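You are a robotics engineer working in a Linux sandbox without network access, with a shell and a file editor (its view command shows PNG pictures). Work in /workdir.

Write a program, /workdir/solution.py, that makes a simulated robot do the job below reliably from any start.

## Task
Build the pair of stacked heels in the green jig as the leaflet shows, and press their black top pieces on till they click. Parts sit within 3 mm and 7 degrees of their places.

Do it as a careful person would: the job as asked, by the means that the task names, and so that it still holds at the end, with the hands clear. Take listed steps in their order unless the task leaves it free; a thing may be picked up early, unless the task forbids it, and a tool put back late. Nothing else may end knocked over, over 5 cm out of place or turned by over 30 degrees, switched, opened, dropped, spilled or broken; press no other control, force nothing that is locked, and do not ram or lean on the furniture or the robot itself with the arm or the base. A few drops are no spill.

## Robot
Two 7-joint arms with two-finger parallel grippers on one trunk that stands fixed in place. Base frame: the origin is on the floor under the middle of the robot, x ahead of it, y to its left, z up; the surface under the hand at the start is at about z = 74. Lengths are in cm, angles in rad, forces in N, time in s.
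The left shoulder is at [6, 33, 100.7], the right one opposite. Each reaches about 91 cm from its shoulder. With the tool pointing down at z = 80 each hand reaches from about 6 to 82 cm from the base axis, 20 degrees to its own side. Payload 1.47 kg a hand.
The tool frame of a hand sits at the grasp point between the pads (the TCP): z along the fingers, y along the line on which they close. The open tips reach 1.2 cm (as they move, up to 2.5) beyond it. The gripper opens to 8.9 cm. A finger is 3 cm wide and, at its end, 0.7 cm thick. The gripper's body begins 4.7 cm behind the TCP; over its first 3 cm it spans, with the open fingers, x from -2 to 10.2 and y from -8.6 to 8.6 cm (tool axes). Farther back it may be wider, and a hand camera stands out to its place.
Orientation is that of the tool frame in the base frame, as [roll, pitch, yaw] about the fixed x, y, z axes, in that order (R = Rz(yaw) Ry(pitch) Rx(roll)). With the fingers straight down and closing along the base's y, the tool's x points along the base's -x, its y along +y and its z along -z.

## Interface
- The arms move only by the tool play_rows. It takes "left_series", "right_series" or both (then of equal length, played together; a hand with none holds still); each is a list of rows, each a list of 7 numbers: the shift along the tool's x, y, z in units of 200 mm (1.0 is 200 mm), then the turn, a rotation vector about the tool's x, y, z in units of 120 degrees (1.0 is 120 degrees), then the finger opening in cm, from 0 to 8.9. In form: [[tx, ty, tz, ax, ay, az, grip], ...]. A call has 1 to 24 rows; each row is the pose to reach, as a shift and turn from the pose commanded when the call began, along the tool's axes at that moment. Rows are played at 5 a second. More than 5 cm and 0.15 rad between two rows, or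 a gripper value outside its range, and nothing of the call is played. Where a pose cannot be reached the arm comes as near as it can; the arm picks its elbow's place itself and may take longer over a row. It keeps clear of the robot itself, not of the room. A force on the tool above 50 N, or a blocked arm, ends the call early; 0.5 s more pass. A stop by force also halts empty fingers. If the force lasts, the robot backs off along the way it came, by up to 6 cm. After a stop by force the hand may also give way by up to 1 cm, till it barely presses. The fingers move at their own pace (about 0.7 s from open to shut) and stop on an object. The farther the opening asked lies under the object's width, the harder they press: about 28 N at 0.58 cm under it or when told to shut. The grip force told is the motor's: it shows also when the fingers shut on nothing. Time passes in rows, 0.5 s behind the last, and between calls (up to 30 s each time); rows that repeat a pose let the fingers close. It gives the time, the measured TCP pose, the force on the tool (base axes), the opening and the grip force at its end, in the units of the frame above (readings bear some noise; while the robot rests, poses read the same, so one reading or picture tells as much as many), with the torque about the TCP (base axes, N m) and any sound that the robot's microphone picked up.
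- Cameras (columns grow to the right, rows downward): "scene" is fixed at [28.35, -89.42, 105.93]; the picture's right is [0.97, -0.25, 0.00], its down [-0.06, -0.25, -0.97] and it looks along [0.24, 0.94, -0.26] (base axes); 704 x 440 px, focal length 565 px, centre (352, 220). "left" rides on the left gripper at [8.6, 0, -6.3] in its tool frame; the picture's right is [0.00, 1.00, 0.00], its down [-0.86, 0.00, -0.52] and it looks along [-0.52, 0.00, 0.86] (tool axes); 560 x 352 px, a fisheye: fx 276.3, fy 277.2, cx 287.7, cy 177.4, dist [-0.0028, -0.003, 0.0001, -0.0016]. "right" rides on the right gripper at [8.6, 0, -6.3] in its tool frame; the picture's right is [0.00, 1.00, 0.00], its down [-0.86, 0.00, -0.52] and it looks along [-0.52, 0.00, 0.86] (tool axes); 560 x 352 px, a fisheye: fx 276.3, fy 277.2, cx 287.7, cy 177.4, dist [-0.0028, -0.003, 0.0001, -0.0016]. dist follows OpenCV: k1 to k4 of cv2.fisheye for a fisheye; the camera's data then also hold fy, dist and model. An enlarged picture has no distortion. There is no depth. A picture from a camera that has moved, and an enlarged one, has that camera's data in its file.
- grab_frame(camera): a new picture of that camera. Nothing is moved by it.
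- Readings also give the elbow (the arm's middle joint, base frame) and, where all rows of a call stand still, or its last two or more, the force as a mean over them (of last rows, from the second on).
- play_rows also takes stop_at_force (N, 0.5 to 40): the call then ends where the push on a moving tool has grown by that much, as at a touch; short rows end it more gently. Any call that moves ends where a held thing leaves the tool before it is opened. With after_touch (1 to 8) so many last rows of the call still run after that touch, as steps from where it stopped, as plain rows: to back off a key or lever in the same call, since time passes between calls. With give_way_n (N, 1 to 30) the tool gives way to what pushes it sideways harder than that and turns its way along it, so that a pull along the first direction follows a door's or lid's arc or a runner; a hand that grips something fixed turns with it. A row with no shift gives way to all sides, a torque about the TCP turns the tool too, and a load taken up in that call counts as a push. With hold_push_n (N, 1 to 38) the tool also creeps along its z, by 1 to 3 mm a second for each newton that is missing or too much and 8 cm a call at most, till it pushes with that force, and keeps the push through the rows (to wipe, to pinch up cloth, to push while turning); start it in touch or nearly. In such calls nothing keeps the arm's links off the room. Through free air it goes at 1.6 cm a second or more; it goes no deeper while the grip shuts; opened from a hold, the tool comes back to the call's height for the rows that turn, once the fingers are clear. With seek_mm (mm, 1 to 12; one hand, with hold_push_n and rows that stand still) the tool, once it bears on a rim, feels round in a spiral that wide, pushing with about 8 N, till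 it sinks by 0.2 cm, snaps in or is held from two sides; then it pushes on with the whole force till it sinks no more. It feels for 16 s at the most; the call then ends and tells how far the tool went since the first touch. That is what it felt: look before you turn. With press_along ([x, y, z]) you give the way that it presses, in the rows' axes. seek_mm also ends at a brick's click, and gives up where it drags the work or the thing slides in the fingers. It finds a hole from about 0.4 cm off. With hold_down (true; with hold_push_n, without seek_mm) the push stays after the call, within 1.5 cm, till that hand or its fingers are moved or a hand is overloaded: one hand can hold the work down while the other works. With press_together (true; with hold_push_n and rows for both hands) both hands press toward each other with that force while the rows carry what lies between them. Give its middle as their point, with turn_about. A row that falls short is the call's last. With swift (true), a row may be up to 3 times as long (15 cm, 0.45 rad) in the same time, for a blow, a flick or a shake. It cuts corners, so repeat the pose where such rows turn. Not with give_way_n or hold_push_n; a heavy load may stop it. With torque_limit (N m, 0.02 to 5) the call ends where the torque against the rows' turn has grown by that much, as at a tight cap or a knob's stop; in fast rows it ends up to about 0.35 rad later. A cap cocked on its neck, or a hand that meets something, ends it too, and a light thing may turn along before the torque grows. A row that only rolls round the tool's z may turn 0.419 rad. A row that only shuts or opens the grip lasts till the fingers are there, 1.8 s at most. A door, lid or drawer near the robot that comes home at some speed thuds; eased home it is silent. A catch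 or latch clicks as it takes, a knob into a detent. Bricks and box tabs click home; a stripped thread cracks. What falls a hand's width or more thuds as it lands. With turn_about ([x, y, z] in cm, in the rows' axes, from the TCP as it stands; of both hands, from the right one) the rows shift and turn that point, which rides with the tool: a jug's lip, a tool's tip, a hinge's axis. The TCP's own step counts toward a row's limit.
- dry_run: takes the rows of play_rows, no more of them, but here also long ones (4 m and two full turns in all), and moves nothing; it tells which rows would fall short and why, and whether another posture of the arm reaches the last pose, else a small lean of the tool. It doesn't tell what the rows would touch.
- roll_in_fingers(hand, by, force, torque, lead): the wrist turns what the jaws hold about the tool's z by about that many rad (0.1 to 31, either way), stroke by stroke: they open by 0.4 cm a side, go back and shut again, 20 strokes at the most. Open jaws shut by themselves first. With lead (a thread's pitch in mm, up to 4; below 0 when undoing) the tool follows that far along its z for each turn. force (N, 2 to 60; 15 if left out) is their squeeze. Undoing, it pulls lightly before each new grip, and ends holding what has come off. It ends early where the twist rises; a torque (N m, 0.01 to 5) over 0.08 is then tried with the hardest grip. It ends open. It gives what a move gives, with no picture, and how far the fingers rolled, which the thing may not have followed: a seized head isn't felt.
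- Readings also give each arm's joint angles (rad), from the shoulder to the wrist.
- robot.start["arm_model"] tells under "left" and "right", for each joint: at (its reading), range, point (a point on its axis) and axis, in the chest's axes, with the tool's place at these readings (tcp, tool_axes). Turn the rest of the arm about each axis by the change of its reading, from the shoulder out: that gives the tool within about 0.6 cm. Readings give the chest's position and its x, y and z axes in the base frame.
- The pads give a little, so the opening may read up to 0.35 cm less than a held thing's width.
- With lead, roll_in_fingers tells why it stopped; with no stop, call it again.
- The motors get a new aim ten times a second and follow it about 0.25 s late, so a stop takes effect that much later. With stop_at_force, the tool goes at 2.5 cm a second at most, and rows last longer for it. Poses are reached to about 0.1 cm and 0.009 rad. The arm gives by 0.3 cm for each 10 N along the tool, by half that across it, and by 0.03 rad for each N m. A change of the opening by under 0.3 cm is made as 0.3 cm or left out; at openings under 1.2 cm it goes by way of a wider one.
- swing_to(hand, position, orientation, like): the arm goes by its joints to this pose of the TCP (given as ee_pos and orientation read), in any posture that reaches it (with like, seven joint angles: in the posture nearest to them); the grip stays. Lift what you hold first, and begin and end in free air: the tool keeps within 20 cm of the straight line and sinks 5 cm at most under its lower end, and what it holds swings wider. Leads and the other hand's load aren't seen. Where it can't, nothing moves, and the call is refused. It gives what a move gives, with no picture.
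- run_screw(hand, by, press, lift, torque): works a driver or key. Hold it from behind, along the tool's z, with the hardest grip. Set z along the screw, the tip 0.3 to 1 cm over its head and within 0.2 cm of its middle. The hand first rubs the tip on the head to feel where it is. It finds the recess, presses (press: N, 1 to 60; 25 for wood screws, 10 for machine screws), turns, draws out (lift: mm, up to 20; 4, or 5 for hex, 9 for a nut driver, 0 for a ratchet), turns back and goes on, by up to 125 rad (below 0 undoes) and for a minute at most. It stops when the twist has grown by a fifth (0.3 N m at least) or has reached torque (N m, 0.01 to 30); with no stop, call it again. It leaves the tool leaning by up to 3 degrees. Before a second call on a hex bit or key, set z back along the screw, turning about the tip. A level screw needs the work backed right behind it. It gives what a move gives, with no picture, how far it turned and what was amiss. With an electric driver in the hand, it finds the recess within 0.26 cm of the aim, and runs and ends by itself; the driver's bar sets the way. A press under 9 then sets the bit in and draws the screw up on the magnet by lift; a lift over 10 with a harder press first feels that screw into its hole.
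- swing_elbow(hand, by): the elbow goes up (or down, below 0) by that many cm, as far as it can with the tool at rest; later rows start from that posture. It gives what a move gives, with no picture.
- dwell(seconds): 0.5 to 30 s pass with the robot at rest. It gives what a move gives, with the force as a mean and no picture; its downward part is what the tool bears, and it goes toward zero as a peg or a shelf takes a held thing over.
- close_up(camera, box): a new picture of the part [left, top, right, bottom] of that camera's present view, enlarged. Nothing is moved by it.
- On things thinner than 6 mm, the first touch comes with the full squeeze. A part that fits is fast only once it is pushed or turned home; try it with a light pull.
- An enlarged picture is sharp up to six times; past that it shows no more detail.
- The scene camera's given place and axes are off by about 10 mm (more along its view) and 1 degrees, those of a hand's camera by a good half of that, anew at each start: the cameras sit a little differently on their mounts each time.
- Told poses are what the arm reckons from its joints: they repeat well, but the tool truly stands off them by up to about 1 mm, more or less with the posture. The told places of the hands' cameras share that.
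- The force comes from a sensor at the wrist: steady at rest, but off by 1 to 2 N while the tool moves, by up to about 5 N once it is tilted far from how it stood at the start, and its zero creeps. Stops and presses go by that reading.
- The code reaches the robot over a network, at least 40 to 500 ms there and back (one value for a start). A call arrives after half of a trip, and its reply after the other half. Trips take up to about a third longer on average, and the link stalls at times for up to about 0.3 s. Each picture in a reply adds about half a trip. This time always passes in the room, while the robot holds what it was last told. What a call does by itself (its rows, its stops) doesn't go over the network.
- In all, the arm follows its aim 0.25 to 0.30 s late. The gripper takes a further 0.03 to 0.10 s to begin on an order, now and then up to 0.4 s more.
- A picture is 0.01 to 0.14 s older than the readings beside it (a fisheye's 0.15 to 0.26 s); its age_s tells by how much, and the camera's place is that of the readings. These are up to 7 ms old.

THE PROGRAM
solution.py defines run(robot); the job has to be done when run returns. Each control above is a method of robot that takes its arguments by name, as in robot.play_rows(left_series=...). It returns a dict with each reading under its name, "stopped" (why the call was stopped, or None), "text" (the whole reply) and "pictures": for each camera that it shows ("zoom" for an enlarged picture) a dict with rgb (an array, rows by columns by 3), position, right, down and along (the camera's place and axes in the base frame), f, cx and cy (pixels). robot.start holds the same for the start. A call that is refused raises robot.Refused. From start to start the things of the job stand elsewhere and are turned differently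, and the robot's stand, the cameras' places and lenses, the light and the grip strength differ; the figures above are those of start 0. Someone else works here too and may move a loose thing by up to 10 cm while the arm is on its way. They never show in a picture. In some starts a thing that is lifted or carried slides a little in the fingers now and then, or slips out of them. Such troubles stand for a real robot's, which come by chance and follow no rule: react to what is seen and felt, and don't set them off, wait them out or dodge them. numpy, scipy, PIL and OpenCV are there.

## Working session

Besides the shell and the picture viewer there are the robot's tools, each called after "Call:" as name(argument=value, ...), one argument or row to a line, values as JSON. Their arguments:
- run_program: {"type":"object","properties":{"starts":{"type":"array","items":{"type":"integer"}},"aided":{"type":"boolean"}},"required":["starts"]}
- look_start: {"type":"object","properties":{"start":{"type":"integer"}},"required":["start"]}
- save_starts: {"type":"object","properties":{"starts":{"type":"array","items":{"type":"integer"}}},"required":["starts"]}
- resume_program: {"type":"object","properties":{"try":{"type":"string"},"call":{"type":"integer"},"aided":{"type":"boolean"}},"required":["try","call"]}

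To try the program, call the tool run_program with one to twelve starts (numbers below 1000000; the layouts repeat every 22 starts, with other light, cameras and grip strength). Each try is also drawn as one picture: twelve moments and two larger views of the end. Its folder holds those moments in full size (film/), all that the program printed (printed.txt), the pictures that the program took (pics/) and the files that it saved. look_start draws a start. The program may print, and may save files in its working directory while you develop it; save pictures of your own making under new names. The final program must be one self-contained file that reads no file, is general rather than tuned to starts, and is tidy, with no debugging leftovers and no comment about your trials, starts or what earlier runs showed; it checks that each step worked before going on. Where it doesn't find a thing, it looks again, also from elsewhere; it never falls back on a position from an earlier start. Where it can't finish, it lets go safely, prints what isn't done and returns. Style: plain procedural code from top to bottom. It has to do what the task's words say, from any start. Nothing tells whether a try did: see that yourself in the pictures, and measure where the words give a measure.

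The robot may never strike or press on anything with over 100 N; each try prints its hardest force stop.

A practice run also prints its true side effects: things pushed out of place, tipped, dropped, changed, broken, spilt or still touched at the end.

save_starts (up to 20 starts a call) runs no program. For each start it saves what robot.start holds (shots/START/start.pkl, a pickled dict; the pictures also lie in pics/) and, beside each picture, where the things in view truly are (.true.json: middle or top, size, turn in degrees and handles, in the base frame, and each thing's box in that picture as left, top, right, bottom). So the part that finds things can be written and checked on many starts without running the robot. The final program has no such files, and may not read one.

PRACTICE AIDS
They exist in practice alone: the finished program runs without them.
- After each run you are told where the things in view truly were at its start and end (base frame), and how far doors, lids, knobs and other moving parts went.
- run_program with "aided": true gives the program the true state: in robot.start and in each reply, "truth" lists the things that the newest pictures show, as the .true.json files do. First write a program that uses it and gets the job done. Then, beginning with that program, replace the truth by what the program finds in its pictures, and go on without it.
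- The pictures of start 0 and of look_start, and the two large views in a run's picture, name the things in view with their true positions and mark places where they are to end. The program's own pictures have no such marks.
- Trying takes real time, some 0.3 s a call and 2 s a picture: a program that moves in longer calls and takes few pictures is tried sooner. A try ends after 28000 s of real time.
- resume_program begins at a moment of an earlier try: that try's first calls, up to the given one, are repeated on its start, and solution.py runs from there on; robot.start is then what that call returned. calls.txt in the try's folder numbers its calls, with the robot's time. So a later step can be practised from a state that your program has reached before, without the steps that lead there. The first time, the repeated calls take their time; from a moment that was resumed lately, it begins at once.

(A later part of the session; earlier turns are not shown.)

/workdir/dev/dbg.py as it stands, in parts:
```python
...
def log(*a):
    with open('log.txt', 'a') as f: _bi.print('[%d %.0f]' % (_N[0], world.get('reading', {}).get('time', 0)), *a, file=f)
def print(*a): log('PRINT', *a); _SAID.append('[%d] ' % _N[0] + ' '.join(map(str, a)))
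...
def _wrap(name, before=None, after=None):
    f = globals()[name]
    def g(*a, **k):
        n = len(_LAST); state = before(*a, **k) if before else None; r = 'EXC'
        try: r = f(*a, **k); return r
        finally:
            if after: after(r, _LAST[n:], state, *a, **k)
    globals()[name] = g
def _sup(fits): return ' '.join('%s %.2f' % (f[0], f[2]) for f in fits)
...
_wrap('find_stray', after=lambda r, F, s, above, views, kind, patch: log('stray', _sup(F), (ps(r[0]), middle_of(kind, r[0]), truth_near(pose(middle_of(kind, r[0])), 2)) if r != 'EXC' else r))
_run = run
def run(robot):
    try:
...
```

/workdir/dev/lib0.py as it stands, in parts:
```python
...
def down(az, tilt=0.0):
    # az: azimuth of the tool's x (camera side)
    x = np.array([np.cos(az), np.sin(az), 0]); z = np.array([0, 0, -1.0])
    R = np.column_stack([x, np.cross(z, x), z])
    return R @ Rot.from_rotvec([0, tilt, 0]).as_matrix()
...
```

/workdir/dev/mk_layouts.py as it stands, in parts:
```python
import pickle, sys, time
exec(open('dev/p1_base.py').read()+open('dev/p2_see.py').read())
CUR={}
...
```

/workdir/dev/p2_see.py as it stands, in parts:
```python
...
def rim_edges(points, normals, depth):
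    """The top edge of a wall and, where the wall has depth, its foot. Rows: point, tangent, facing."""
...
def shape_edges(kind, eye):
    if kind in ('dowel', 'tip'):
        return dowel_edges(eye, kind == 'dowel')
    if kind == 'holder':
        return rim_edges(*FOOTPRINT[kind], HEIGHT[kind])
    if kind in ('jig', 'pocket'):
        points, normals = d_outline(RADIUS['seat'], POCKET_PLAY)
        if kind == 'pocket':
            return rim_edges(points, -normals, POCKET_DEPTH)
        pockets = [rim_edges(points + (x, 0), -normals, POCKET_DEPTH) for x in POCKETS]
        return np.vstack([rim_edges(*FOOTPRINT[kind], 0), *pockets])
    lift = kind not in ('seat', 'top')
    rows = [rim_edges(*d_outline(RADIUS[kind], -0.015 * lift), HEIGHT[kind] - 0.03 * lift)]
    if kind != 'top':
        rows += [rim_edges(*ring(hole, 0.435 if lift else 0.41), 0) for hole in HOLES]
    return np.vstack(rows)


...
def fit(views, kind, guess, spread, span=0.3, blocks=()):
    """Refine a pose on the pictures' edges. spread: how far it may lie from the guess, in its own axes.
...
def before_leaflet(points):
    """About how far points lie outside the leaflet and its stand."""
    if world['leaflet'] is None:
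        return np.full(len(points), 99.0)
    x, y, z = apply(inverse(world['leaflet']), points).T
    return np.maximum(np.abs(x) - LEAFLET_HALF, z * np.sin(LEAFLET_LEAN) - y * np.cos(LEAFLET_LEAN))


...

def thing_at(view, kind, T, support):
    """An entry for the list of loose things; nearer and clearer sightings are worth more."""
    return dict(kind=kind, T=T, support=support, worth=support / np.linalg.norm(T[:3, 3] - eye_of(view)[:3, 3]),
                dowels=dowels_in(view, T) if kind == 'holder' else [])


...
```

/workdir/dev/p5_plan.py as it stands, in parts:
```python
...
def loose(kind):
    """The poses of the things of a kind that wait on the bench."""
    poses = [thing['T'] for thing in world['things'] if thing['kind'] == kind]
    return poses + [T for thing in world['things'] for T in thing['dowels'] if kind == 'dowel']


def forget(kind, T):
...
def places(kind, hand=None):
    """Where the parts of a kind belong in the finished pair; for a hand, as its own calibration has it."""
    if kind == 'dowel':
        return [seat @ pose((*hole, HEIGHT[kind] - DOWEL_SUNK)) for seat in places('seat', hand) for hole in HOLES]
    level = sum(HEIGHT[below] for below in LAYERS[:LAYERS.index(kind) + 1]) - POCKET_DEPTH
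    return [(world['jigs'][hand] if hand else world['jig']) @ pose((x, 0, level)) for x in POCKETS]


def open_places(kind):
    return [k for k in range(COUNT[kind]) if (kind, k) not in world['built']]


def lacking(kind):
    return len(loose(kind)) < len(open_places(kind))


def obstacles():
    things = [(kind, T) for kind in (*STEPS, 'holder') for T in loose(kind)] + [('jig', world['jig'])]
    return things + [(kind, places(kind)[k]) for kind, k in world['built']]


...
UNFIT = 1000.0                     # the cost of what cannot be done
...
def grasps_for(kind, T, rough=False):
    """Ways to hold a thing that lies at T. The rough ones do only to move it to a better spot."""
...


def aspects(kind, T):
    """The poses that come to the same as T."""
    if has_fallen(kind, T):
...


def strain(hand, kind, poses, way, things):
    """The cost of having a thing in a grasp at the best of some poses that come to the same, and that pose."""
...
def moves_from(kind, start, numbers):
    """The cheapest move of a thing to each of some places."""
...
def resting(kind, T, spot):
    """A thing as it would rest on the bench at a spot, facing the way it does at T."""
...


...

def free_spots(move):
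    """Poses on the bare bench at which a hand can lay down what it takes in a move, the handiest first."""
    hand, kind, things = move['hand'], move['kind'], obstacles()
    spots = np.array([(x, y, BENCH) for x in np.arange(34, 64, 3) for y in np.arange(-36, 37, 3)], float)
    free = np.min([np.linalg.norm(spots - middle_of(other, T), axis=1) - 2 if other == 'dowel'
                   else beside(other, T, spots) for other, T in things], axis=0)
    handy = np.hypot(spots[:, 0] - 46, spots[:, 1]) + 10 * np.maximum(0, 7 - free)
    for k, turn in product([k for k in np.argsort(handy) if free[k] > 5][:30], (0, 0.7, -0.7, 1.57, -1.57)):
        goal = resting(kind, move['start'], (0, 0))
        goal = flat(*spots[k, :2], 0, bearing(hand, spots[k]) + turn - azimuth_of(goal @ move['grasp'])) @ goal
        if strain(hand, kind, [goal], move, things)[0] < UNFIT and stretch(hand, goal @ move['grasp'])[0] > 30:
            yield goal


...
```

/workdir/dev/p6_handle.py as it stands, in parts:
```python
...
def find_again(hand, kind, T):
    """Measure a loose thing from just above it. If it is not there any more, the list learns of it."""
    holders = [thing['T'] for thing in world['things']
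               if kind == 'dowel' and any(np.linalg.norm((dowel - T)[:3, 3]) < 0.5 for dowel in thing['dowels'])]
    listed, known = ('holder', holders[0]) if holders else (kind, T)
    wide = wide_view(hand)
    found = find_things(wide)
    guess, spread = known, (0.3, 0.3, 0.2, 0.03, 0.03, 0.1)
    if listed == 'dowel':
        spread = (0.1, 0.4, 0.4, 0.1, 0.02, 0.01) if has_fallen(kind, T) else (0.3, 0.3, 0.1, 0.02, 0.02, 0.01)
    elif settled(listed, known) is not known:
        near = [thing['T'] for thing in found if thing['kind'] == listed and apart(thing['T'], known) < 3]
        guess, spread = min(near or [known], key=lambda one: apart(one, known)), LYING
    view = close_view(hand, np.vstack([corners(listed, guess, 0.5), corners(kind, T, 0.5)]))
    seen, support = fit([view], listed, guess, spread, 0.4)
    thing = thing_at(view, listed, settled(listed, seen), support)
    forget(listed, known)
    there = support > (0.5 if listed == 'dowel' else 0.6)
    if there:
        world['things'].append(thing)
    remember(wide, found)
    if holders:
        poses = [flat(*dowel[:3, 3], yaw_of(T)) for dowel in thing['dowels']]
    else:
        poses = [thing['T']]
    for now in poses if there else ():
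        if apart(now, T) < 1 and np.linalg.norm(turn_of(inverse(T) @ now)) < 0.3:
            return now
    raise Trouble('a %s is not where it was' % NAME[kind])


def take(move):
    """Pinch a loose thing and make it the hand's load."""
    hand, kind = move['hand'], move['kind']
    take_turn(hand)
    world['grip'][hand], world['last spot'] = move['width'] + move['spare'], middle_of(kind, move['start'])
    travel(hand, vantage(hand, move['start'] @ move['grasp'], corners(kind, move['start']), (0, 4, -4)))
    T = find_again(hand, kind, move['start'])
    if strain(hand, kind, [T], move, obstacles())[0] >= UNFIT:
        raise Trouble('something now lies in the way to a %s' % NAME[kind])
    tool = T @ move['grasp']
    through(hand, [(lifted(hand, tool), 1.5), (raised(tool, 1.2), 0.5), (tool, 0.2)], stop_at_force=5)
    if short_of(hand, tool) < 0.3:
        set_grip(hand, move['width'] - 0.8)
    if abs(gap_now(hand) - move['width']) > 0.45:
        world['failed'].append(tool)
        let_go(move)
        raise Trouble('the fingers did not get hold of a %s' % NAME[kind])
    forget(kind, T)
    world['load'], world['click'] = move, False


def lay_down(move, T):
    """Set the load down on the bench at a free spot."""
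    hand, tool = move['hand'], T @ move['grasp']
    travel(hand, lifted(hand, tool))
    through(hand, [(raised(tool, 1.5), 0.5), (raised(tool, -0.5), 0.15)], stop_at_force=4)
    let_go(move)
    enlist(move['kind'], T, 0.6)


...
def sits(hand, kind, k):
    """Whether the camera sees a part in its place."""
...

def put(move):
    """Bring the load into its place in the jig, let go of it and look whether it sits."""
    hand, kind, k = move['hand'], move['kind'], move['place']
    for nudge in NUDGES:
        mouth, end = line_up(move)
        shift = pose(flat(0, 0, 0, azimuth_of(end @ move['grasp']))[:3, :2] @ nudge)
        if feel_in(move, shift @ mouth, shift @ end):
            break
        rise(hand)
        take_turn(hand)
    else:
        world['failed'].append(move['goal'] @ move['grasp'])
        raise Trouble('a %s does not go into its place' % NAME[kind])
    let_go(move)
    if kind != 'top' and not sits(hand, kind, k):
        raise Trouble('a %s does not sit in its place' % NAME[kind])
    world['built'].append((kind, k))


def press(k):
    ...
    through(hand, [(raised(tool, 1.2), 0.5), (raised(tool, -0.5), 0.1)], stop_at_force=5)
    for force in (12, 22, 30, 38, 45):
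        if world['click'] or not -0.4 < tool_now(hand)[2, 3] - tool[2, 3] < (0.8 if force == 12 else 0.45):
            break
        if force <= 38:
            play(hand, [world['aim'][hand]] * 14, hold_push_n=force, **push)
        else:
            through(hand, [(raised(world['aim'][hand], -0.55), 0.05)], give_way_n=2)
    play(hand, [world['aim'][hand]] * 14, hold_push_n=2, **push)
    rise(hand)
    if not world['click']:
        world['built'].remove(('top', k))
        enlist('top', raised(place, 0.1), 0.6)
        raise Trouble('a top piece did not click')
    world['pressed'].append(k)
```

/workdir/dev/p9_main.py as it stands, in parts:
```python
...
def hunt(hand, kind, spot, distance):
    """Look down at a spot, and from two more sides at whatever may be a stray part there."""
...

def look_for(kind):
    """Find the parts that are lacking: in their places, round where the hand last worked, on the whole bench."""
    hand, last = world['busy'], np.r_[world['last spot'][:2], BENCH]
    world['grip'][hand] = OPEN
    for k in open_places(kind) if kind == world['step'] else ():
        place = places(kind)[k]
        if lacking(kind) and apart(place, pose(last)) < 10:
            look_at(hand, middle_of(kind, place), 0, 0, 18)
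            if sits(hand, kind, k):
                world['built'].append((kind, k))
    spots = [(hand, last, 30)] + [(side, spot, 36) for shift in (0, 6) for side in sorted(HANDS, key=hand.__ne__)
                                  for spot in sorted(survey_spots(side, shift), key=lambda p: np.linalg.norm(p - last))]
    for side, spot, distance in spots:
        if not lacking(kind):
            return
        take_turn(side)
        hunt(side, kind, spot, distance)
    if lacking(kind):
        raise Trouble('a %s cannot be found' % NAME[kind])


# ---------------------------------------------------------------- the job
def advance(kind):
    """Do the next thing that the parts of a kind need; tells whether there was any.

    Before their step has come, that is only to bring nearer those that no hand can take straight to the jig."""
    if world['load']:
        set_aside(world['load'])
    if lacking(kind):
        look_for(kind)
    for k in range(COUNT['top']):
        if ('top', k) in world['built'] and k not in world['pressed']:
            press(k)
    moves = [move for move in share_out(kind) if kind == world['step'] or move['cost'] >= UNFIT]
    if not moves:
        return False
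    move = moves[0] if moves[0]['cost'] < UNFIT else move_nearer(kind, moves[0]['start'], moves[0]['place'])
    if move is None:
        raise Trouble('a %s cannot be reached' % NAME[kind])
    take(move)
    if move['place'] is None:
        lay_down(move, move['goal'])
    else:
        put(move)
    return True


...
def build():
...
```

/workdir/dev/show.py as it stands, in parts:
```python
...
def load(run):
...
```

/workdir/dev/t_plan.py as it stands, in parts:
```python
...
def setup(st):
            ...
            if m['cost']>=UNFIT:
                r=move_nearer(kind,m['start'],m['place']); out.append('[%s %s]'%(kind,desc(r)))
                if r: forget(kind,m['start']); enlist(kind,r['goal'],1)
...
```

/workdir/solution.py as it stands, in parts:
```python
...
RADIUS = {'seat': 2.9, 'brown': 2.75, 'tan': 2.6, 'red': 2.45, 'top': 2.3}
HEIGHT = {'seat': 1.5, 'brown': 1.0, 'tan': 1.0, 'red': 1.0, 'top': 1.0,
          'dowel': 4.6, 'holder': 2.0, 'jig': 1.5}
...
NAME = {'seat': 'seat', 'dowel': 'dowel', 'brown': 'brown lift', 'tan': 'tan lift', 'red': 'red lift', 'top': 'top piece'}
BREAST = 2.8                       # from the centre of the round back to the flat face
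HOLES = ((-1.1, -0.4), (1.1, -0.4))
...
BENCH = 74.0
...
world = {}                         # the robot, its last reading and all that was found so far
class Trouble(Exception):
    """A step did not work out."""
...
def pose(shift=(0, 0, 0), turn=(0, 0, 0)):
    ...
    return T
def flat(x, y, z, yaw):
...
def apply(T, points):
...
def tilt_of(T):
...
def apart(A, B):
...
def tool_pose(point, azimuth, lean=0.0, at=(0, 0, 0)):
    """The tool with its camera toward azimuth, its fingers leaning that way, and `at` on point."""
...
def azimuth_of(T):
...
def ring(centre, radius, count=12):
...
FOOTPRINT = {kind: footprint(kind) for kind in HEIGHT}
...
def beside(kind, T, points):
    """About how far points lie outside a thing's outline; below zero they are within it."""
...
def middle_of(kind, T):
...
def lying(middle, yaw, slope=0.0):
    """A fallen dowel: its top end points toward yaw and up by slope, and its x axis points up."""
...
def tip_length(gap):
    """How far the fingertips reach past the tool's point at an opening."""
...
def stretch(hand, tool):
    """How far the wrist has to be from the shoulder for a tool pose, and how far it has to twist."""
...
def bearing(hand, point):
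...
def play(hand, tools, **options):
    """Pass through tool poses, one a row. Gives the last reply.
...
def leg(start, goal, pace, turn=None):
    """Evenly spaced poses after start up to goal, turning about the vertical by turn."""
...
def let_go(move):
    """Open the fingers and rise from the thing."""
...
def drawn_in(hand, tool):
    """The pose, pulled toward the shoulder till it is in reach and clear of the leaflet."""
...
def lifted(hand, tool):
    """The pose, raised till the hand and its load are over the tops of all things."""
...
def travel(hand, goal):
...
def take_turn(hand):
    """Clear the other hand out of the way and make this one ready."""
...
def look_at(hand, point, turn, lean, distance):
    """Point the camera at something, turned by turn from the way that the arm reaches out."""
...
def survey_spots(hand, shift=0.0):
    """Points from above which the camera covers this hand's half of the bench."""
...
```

```bash
cd /workdir; python3 - <<'E'
def sub(f, a, b):
    s=open(f).read(); assert s.count(a)==1,(f,a,s.count(a)); open(f,'w').write(s.replace(a,b))
f='dev/p5_plan.py'
s=open(f).read(); a=s.index('def free_spots(')
s=s[:a]+'''def free_spots(move, rest=None):
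    """Poses on the bare bench at which a hand can set down what it takes in a move, the handiest first.

    rest is how the thing would stand at the base's origin, if not as it did before."""
    hand, kind, things = move['hand'], move['kind'], obstacles()
    rest = resting(kind, move['start'], (0, 0)) if rest is None else rest
    spots = np.array([(x, y, BENCH) for x in np.arange(34, 64, 3) for y in np.arange(-42, 43, 3)], float)
    free = np.min([beside(other, T, spots) if tilt_of(T) < 0.4 else np.linalg.norm(spots - middle_of(other, T), axis=1) - 3
                   for other, T in things], axis=0)
    handy = np.hypot(spots[:, 0] - 46, spots[:, 1]) + 10 * np.maximum(0, 7 - free)
    for k, turn in product([k for k in np.argsort(handy) if free[k] > 5][:60], (0, 0.7, -0.7, 1.57, -1.57)):
        goal = flat(*spots[k, :2], 0, bearing(hand, spots[k]) + turn - azimuth_of(rest @ move['grasp'])) @ rest
        if strain(hand, kind, [goal], move, things)[0] < UNFIT and stretch(hand, goal @ move['grasp'])[0] > 30:
            yield goal


def move_nearer(kind, start, will_do):
    """A move that lays a thing on a free spot where its pose will do; None if there is none."""
    things = obstacles()
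    picks = [(*strain(hand, kind, aspects(kind, start), way, things), hand, way)
             for hand in HANDS for way in grasps_for(kind, start, rough=True)]
    for cost, turned, hand, way in sorted(picks, key=lambda pick: pick[0] + pick[3]['cost'])[:3]:
        move = dict(way, cost=cost, kind=kind, hand=hand, start=turned, place=None)
        for goal in islice(free_spots(move), 25) if cost < UNFIT else ():
            if will_do(goal):
                return dict(move, goal=goal)
    return None


def turning_moves(kind, start):
    """Two moves that turn a layer over: stand it on its flat face, take it from behind, lay it down. Or none."""
    width, things = 2 * RADIUS[kind], obstacles()
    way = dict(grasp=tool_pose((0, -0.2, 0.1 - HEIGHT[kind]), -np.pi / 2, np.radians(55), (-1.5, 0, tip_length(width))),
               width=width, spare=1.2, cost=0, kind=kind, place=None)
    for hand in HANDS:
        first = dict(way, hand=hand, start=start)
        if strain(hand, kind, [start], way, things)[0] >= UNFIT:
            continue
        for standing, other in product(islice(free_spots(first, pose((0, 0, BENCH + BREAST), (np.pi / 2, 0, 0))), 40), HANDS):
            second = dict(way, hand=other, start=standing @ pose((0, 0, -HEIGHT[kind]), (0, np.pi, 0)))
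            if strain(other, kind, [second['start']], way, things)[0] < UNFIT:
                for goal in free_spots(second):
                    return [dict(first, goal=standing), dict(second, goal=goal)]
    return []


'''
open(f,'w').write(s)
f='dev/p2_see.py'
sub(f,'''    if kind == 'holder':
        return rim_edges(*FOOTPRINT[kind], HEIGHT[kind])
''','''    if kind == 'holder':
        return rim_edges(*FOOTPRINT[kind], HEIGHT[kind])
    if kind == 'holes':
        return np.vstack([rim_edges(*ring(hole, 0.41), 0) for hole in HOLES])
''')
sub(f,'''def thing_at(''','''def upturned(view, kind, T):
    """Whether a layer lies wrong side up: a seat has its holes on top, a top piece underneath."""
    if kind not in ('seat', 'top'):
        return False
    holes = fit([view], 'holes', T, (0.04, 0.04, 0.02, 0.005, 0.005, 0.01), 0.15)[1] > 0.55
    return holes == (kind == 'top')


def thing_at(''')
f='dev/p6_handle.py'
sub(f,'''    """Measure a loose thing from just above it. If it is not there any more, the list learns of it."""''',
'''    """Measure a loose thing from just above it; gives its pose and the picture. If it is gone, the list learns of it."""''')
sub(f,"there = support > (0.5 if listed == 'dowel' else 0.6)","there = support > 0.5")
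sub(f,"            return now\n","            return now, view\n")
sub(f,'''    """Pinch a loose thing and make it the hand's load."""''','''    """Pinch a loose thing and make it the hand's load; but one for the jig that lies wrong side up is turned over."""''')
sub(f,'''    T = find_again(hand, kind, move['start'])
''','''    T, view = find_again(hand, kind, move['start'])
    if move['place'] is not None and upturned(view, kind, T):
        return turn_over(kind, T)
''')
sub(f,'''def lay_down(move, T):''','''def turn_over(kind, T):
    moves = turning_moves(kind, T)
    if not moves:
        nearer = move_nearer(kind, T, lambda goal: turning_moves(kind, goal))
        if nearer is None:
            raise Trouble('a %s lies wrong side up and cannot be turned over' % NAME[kind])
        moves = [nearer] + turning_moves(kind, nearer['goal'])
    for move in moves:
        take(move)
        lay_down(move, move['goal'])


def lay_down(move, T):''')
sub(f,'''    play(hand, [world['aim'][hand]] * 14, hold_push_n=2, **push)
''','''    for force in (34, 28, 22, 17, 12, 8, 5, 2):
        if force < world['reading'][hand + '_contact_force'][2]:
            play(hand, [world['aim'][hand]] * 10, hold_push_n=force, **push)
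''')
f='dev/p9_main.py'
sub(f,'''    move = moves[0] if moves[0]['cost'] < UNFIT else move_nearer(kind, moves[0]['start'], moves[0]['place'])
''','''    move = moves[0]
    if move['cost'] >= UNFIT:
        move = move_nearer(kind, move['start'], lambda goal: moves_from(kind, goal, [moves[0]['place']])[0]['cost'] < UNFIT)
''')
sub(f,'''    else:
        put(move)''','''    elif world['load']:
        put(move)''')
s=open(f).read(); a=s.index('def look_for'); b=s.index('# ---------------------------------------------------------------- the job')
s=s[:a]+'''def look_for(kind):
    """Find the parts that are lacking: round where the hand last worked, in their places, on the whole bench."""
    hand, last = world['busy'], np.r_[world['last spot'][:2], BENCH]
    hunt(hand, kind, last, 30)
    for k in open_places(kind) if kind == world['step'] else ():
        place = places(kind)[k]
        there = [T for T in loose(kind) if np.linalg.norm(middle_of(kind, T) - middle_of(kind, place)) < 0.5]
        if there or lacking(kind) and apart(place, pose(last)) < 10:
            look_at(hand, middle_of(kind, place), 0, 0, 18)
            if sits(hand, kind, k):
                forget(kind, place)
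                world['built'].append((kind, k))
    for shift, side in product((0, 6), sorted(HANDS, key=lambda side: side != hand)):
        for spot in sorted(survey_spots(side, shift), key=lambda spot: np.linalg.norm(spot - last)):
            if lacking(kind):
                take_turn(side)
                hunt(side, kind, spot, 36)
    if lacking(kind):
        raise Trouble('a %s cannot be found' % NAME[kind])


'''+s[b:]
open(f,'w').write(s)
sub('dev/t_plan.py',"move_nearer(kind,m['start'],m['place'])","move_nearer(kind,m['start'],lambda g: moves_from(kind,g,[m['place']])[0]['cost']<UNFIT)")
f='dev/dbg.py'
sub(f,"_run = run\n",'''_wrap('upturned', after=lambda r, F, s, v, kind, T: F and log('upturned', kind, r, _sup(F)))
#FAULTS
_run = run
''')
E
cat > dev/build.sh <<'E'
#!/bin/bash
# build.sh [faults file]: the development build
cd /workdir/dev; cat p[1-9]_*.py > ../solution.py; sed "/^#FAULTS/r ${1:-/dev/null}" dbg.py >> ../solution.py; python3 -m py_compile ../solution.py && rm -rf ../__pycache__
E
cat > dev/f_flip.py <<'E'
# practice: turn a seat and a top piece upside down first, and drop two dowels on the way
_rng = np.random.default_rng(); _drops = [0]
_survey = survey
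def survey():
    _survey()
    for kind in ('seat', 'top'):
        T = min(loose(kind), key=lambda T: T[0, 3])
        try: turn_over(kind, T)
        except Trouble as t: log('INJECT failed', t)
    log('INJECT done')
_line_up = line_up
def line_up(move):
    if move['kind'] == 'dowel' and _drops[0] < 3 and _rng.random() < 0.7:
        _drops[0] += 1
        hand = move['hand']; a, b = lifted(hand, world['aim'][hand]), lifted(hand, move['goal'] @ move['grasp'])
        way = leg(a, b, 1.0); travel(hand, drawn_in(hand, way[int(_rng.uniform(0.2, 1) * len(way))]))
        let_go(move); raise Trouble('INJECTED drop')
    return _line_up(move)
E
cat > /tmp/t.py <<'E'
import sys; sys.argv=['x']; sys.path.insert(0,'dev')
from t_plan import *
for st in range(12):
    setup(st); out=[]; t0=time.time()
    for kind in ('seat','top'):
        for T in loose(kind):
            m=turning_moves(kind,T)
            if m: out.append('direct '+m[0]['hand'][0]+m[1]['hand'][0])
            else: out.append('via' if move_nearer(kind,T,lambda g: turning_moves(kind,g)) else 'NONE')
    world['built']=[('seat',0),('seat',1),('dowel',0)]; rng=np.random.default_rng(st); res=''
    while len(res)<10:
        p=np.array([rng.uniform(45,78),rng.uniform(-35,35),74.4]); T=lying(p,rng.uniform(-3.2,3.2)); P=apply(T,[(0,0,-z) for z in (0,2.3,4.6)])
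        if min(beside(k,X,P).min() for k,X in obstacles())<0.45 or before_leaflet(P).min()<1: continue
        if moves_from('dowel',T,[1])[0]['cost']<UNFIT: res+='d'
        else: res+='n' if move_nearer('dowel',T,lambda g: moves_from('dowel',g,[1])[0]['cost']<UNFIT) else 'X'
    print(st,'%.0fs'%(time.time()-t0),out,res,flush=True)
E
dev/build.sh f_flip.py; timeout 560 python3 /tmp/t.py
```

```text
0 2s ['via', 'direct rl', 'direct lr', 'direct rl'] dddddddndd
1 2s ['direct rl', 'direct rl', 'direct lr', 'via'] dXdddddndd
2 2s ['direct rl', 'direct rl', 'via', 'direct rl'] dddddddddd
3 2s ['direct lr', 'via', 'direct lr', 'via'] Xddnddddnd
4 1s ['direct lr', 'direct rl', 'direct lr', 'direct lr'] ddddnndddd
5 1s ['via', 'direct lr', 'direct lr', 'direct lr'] XdXdddddXd
6 1s ['direct lr', 'direct rl', 'direct rl', 'direct lr'] dddddXdddn
7 2s ['via', 'direct rl', 'direct lr', 'via'] ddddddnddd
8 2s ['direct lr', 'direct lr', 'direct lr', 'via'] ddnndddddd
9 2s ['direct lr', 'via', 'direct lr', 'direct rl'] dndddddddd
10 2s ['direct ll', 'direct ll', 'direct lr', 'via'] dddddddddd
11 2s ['via', 'direct ll', 'direct lr', 'via'] dnddnndddd
```

Call:
run_program(
  starts=[23,24,26,27],
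  aided=true,
)

```text
start 23: the program ran to its end; ended at 478 s after 144 calls; force stops 0; side effects: none; picture: runs/016_start23/film.png
truly, at the start (base frame, cm): heel seat middle [74.3, -17.4, 74.7], turned 113.0 degrees; heel dowel middle [74.1, 10.6, 76.9], turned -61.0 degrees; heel dowel middle [76.6, 6.3, 76.9], turned -61.0 degrees; heel lift middle [48.1, -2.0, 74.5], turned -159.0 degrees; heel lift middle [55.8, 7.1, 74.5], turned -11.0 degrees; heel lift middle [79.3, -6.2, 74.5], turned 102.0 degrees; heel seat middle [53.3, -40.6, 74.7], turned -71.0 degrees; heel dowel middle [65.8, -32.7, 76.9], turned -67.0 degrees; heel dowel middle [67.8, -37.4, 76.9], turned -67.0 degrees; heel lift middle [79.2, -27.4, 74.5], turned 86.0 degrees; heel lift middle [48.4, -29.5, 74.5], turned 151.0 degrees; heel lift middle [75.9, -52.3, 74.5], turned 171.0 degrees; top piece middle [40.4, 7.3, 74.5], turned -74.0 degrees; top piece middle [77.6, -40.9, 74.5], turned -80.0 degrees; dowel holder middle [75.3, 8.5, 75.0], turned -61.0 degrees
truly, at the end (base frame, cm): 
[87] Trouble: the left hand did not get where it was sent.
[95] Trouble: the left hand did not get where it was sent.
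[103] Trouble: the left hand did not get where it was sent.
[111] Trouble: the left hand did not get where it was sent.
[119] Trouble: the left hand did not get where it was sent.
[127] Trouble: the left hand did not get where it was sent.
[135] Trouble: the left hand did not get where it was sent.
[143] Trouble: the left hand did not get where it was sent.
[143] Giving up: the left hand did not get where it was sent.
[144] Not placed: 2 seat, 4 dowel, 2 brown lift, 2 tan lift, 2 red lift, 2 top piece. Top pieces not pressed on: 2.

start 24: the program ran to its end; ended at 685 s after 261 calls; force stops 0; side effects: none; picture: runs/016_start24/film.png
truly, at the start (base frame, cm): heel seat middle [47.2, -12.5, 74.7], turned -111.0 degrees; heel dowel middle [79.6, 12.2, 76.9], turned -70.0 degrees; heel dowel middle [81.2, 7.5, 76.9], turned -70.0 degrees; heel lift middle [65.9, 17.9, 74.5], turned 113.0 degrees; heel lift middle [55.1, 20.0, 74.5], turned -70.0 degrees; heel lift middle [54.3, -3.7, 74.5], turned 38.0 degrees; heel seat middle [64.2, -30.8, 74.7], turned -5.0 degrees; heel dowel middle [73.8, -33.3, 76.9], turned -98.0 degrees; heel dowel middle [73.1, -38.3, 76.9], turned -98.0 degrees; heel lift middle [50.8, -57.6, 74.5], turned 85.0 degrees; heel lift middle [76.9, -24.5, 74.5], turned 126.0 degrees; heel lift middle [50.3, -35.3, 74.5], turned -72.0 degrees; top piece middle [67.1, 32.7, 74.5], turned -72.0 degrees; top piece middle [89.5, -35.4, 74.5], turned 118.0 degrees; dowel holder middle [73.4, -35.8, 75.0], turned -98.0 degrees
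truly, at the end (base frame, cm): heel seat middle [66.3, -4.1, 75.7], turned -90.0 degrees; heel dowel middle [65.8, -5.1, 77.7], turned -67.0 degrees; heel dowel middle [65.9, -14.9, 77.7], turned -113.0 degrees; heel lift middle [65.9, 17.9, 74.5], turned 113.0 degrees; heel lift middle [55.1, 20.0, 74.5], turned -70.0 degrees; heel lift middle [54.3, -3.7, 74.5], turned 38.0 degrees; heel seat middle [66.3, -16.0, 75.7], turned -90.0 degrees; heel dowel middle [65.9, -17.1, 77.7], turned 168.0 degrees; heel dowel middle [79.5, -15.7, 74.4], turned 175.0 degrees; heel lift middle [50.8, -57.6, 74.5], turned 85.0 degrees; heel lift middle [76.9, -24.5, 74.5], turned 126.0 degrees; heel lift middle [50.3, -35.3, 74.5], turned -72.0 degrees; top piece middle [39.9, -5.9, 74.5], turned 38.0 degrees; top piece middle [37.0, 6.1, 74.5], turned -179.0 degrees; dowel holder middle [73.4, -35.8, 75.0], turned -98.0 degrees
solution.py:1570: UserWarning: Gimbal lock detected. Setting third angle to zero since it is not possible to uniquely determine all angles.
  n = len(_LAST); state = before(*a, **k) if before else None; r = 'EXC'
[180] Trouble: INJECTED drop.
[194] Trouble: INJECTED drop.
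[209] Trouble: INJECTED drop.
[260] Trouble: a dowel is not where it was.
[260] Trouble: a dowel cannot be reached.
[260] Trouble: a dowel cannot be reached.
[260] Trouble: a dowel cannot be reached.
[260] Trouble: a dowel cannot be reached.
[260] Giving up: a dowel cannot be reached.
[261] Not placed: 1 dowel, 2 brown lift, 2 tan lift, 2 red lift, 2 top piece. Top pieces not pressed on: 2.

start 26: the program ran to its end; ended at 2514 s after 916 calls; force stops 0; side effects: none; picture: runs/016_start26/film.png
truly, at the start (base frame, cm): heel seat middle [77.8, 0.8, 74.7], turned 117.0 degrees; heel dowel middle [80.9, 34.5, 76.9], turned -125.0 degrees; heel dowel middle [78.0, 30.4, 76.9], turned -125.0 degrees; heel lift middle [66.7, 32.2, 74.5], turned -11.0 degrees; heel lift middle [73.0, 11.8, 74.5], turned 81.0 degrees; heel lift middle [56.9, 45.0, 74.5], turned -125.0 degrees; heel seat middle [64.7, -28.6, 74.7], turned 160.0 degrees; heel dowel middle [67.0, -8.0, 76.9], turned -120.0 degrees; heel dowel middle [64.5, -12.3, 76.9], turned -120.0 degrees; heel lift middle [35.4, -30.9, 74.5], turned 167.0 degrees; heel lift middle [76.2, -24.3, 74.5], turned -112.0 degrees; heel lift middle [45.6, -39.4, 74.5], turned -63.0 degrees; top piece middle [49.0, 11.5, 74.5], turned 98.0 degrees; top piece middle [47.2, -1.5, 74.5], turned 61.0 degrees; dowel holder middle [65.8, -10.2, 75.0], turned -120.0 degrees
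truly, at the end (base frame, cm): heel seat middle [61.3, 16.0, 75.7], turned -90.0 degrees; heel dowel middle [80.9, 34.5, 76.9], turned -125.0 degrees; heel dowel middle [78.0, 30.4, 76.9], turned -125.0 degrees; heel lift middle [66.7, 32.2, 74.5], turned -11.0 degrees; heel lift middle [73.0, 11.8, 74.5], turned 81.0 degrees; heel lift middle [56.9, 45.0, 74.5], turned -125.0 degrees; heel seat middle [61.3, 4.1, 75.7], turned -90.0 degrees; heel dowel middle [65.1, -4.7, 76.3], turned -121.0 degrees; heel dowel middle [57.8, -8.4, 74.4], turned 52.0 degrees; heel lift middle [35.4, -30.9, 74.5], turned 167.0 degrees; heel lift middle [76.2, -24.3, 74.5], turned -112.0 degrees; heel lift middle [45.6, -39.4, 74.5], turned -63.0 degrees; top piece middle [49.0, 11.5, 74.5], turned 98.0 degrees; top piece middle [36.7, -5.7, 74.5], turned 42.0 degrees; dowel holder middle [79.4, 32.5, 75.0], turned -125.0 degrees
[168] Trouble: INJECTED drop.
[187] Trouble: INJECTED drop.
[190] Trouble: a dowel is not where it was.
[322] Trouble: a dowel cannot be found.
[474] Trouble: a dowel cannot be found.
[626] Trouble: a dowel cannot be found.
[742] Trouble: the right hand did not get where it was sent.
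[914] Trouble: a dowel cannot be found.
[914] Giving up: a dowel cannot be found.
[916] Not placed: 4 dowel, 2 brown lift, 2 tan lift, 2 red lift, 2 top piece. Top pieces not pressed on: 2.

start 27: the program ran to its end; ended at 2303 s after 857 calls; force stops 0; side effects: none; picture: runs/016_start27/film.png
truly, at the start (base frame, cm): heel seat middle [72.9, 9.9, 74.7], turned -34.0 degrees; heel dowel middle [72.0, 29.2, 76.9], turned -71.0 degrees; heel dowel middle [73.7, 24.4, 76.9], turned -71.0 degrees; heel lift middle [62.4, 36.2, 74.5], turned 144.0 degrees; heel lift middle [49.2, 37.3, 74.5], turned 68.0 degrees; heel lift middle [46.1, 4.5, 74.5], turned 39.0 degrees; heel seat middle [54.4, -31.3, 74.7], turned 58.0 degrees; heel dowel middle [70.4, -11.3, 76.9], turned -90.0 degrees; heel dowel middle [70.4, -16.3, 76.9], turned -90.0 degrees; heel lift middle [80.9, -27.2, 74.5], turned -96.0 degrees; heel lift middle [49.3, -16.7, 74.5], turned -151.0 degrees; heel lift middle [62.5, -17.7, 74.5], turned 39.0 degrees; top piece middle [47.3, 19.7, 74.5], turned -139.0 degrees; top piece middle [44.6, -31.4, 74.5], turned 70.0 degrees; dowel holder middle [70.4, -13.8, 75.0], turned -90.0 degrees; dowel holder middle [72.8, 26.8, 75.0], turned -71.0 degrees
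truly, at the end (base frame, cm): heel seat middle [61.2, -6.0, 75.7], turned -90.0 degrees; heel dowel middle [66.6, 17.5, 76.3], turned -81.0 degrees; heel dowel middle [73.7, 24.4, 76.9], turned -71.0 degrees; heel lift middle [62.4, 36.2, 74.5], turned 144.0 degrees; heel lift middle [49.2, 37.3, 74.5], turned 68.0 degrees; heel lift middle [46.1, 4.5, 74.5], turned 39.0 degrees; heel seat middle [61.3, 6.0, 75.7], turned -90.0 degrees; heel dowel middle [70.4, -11.3, 76.9], turned -90.0 degrees; heel dowel middle [63.5, -1.3, 77.8], turned -72.0 degrees; heel lift middle [80.9, -27.2, 74.5], turned -96.0 degrees; heel lift middle [49.3, -16.7, 74.5], turned -151.0 degrees; heel lift middle [62.5, -17.7, 74.5], turned 39.0 degrees; top piece middle [47.3, 19.7, 74.5], turned -139.0 degrees; top piece middle [49.4, -5.8, 74.5], turned -58.0 degrees; dowel holder middle [72.8, 26.8, 75.0], turned -71.0 degrees; dowel holder middle [70.4, -13.8, 75.0], turned -90.0 degrees
[160] Trouble: INJECTED drop.
[177] Trouble: INJECTED drop.
[288] Trouble: the right hand did not get where it was sent.
[390] Trouble: the right hand did not get where it was sent.
[509] Trouble: the right hand did not get where it was sent.
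[627] Trouble: the right hand did not get where it was sent.
[742] Trouble: the right hand did not get where it was sent.
[856] Trouble: the right hand did not get where it was sent.
[856] Giving up: the right hand did not get where it was sent.
[857] Not placed: 4 dowel, 2 brown lift, 2 tan lift, 2 red lift, 2 top piece. Top pieces not pressed on: 2.
```

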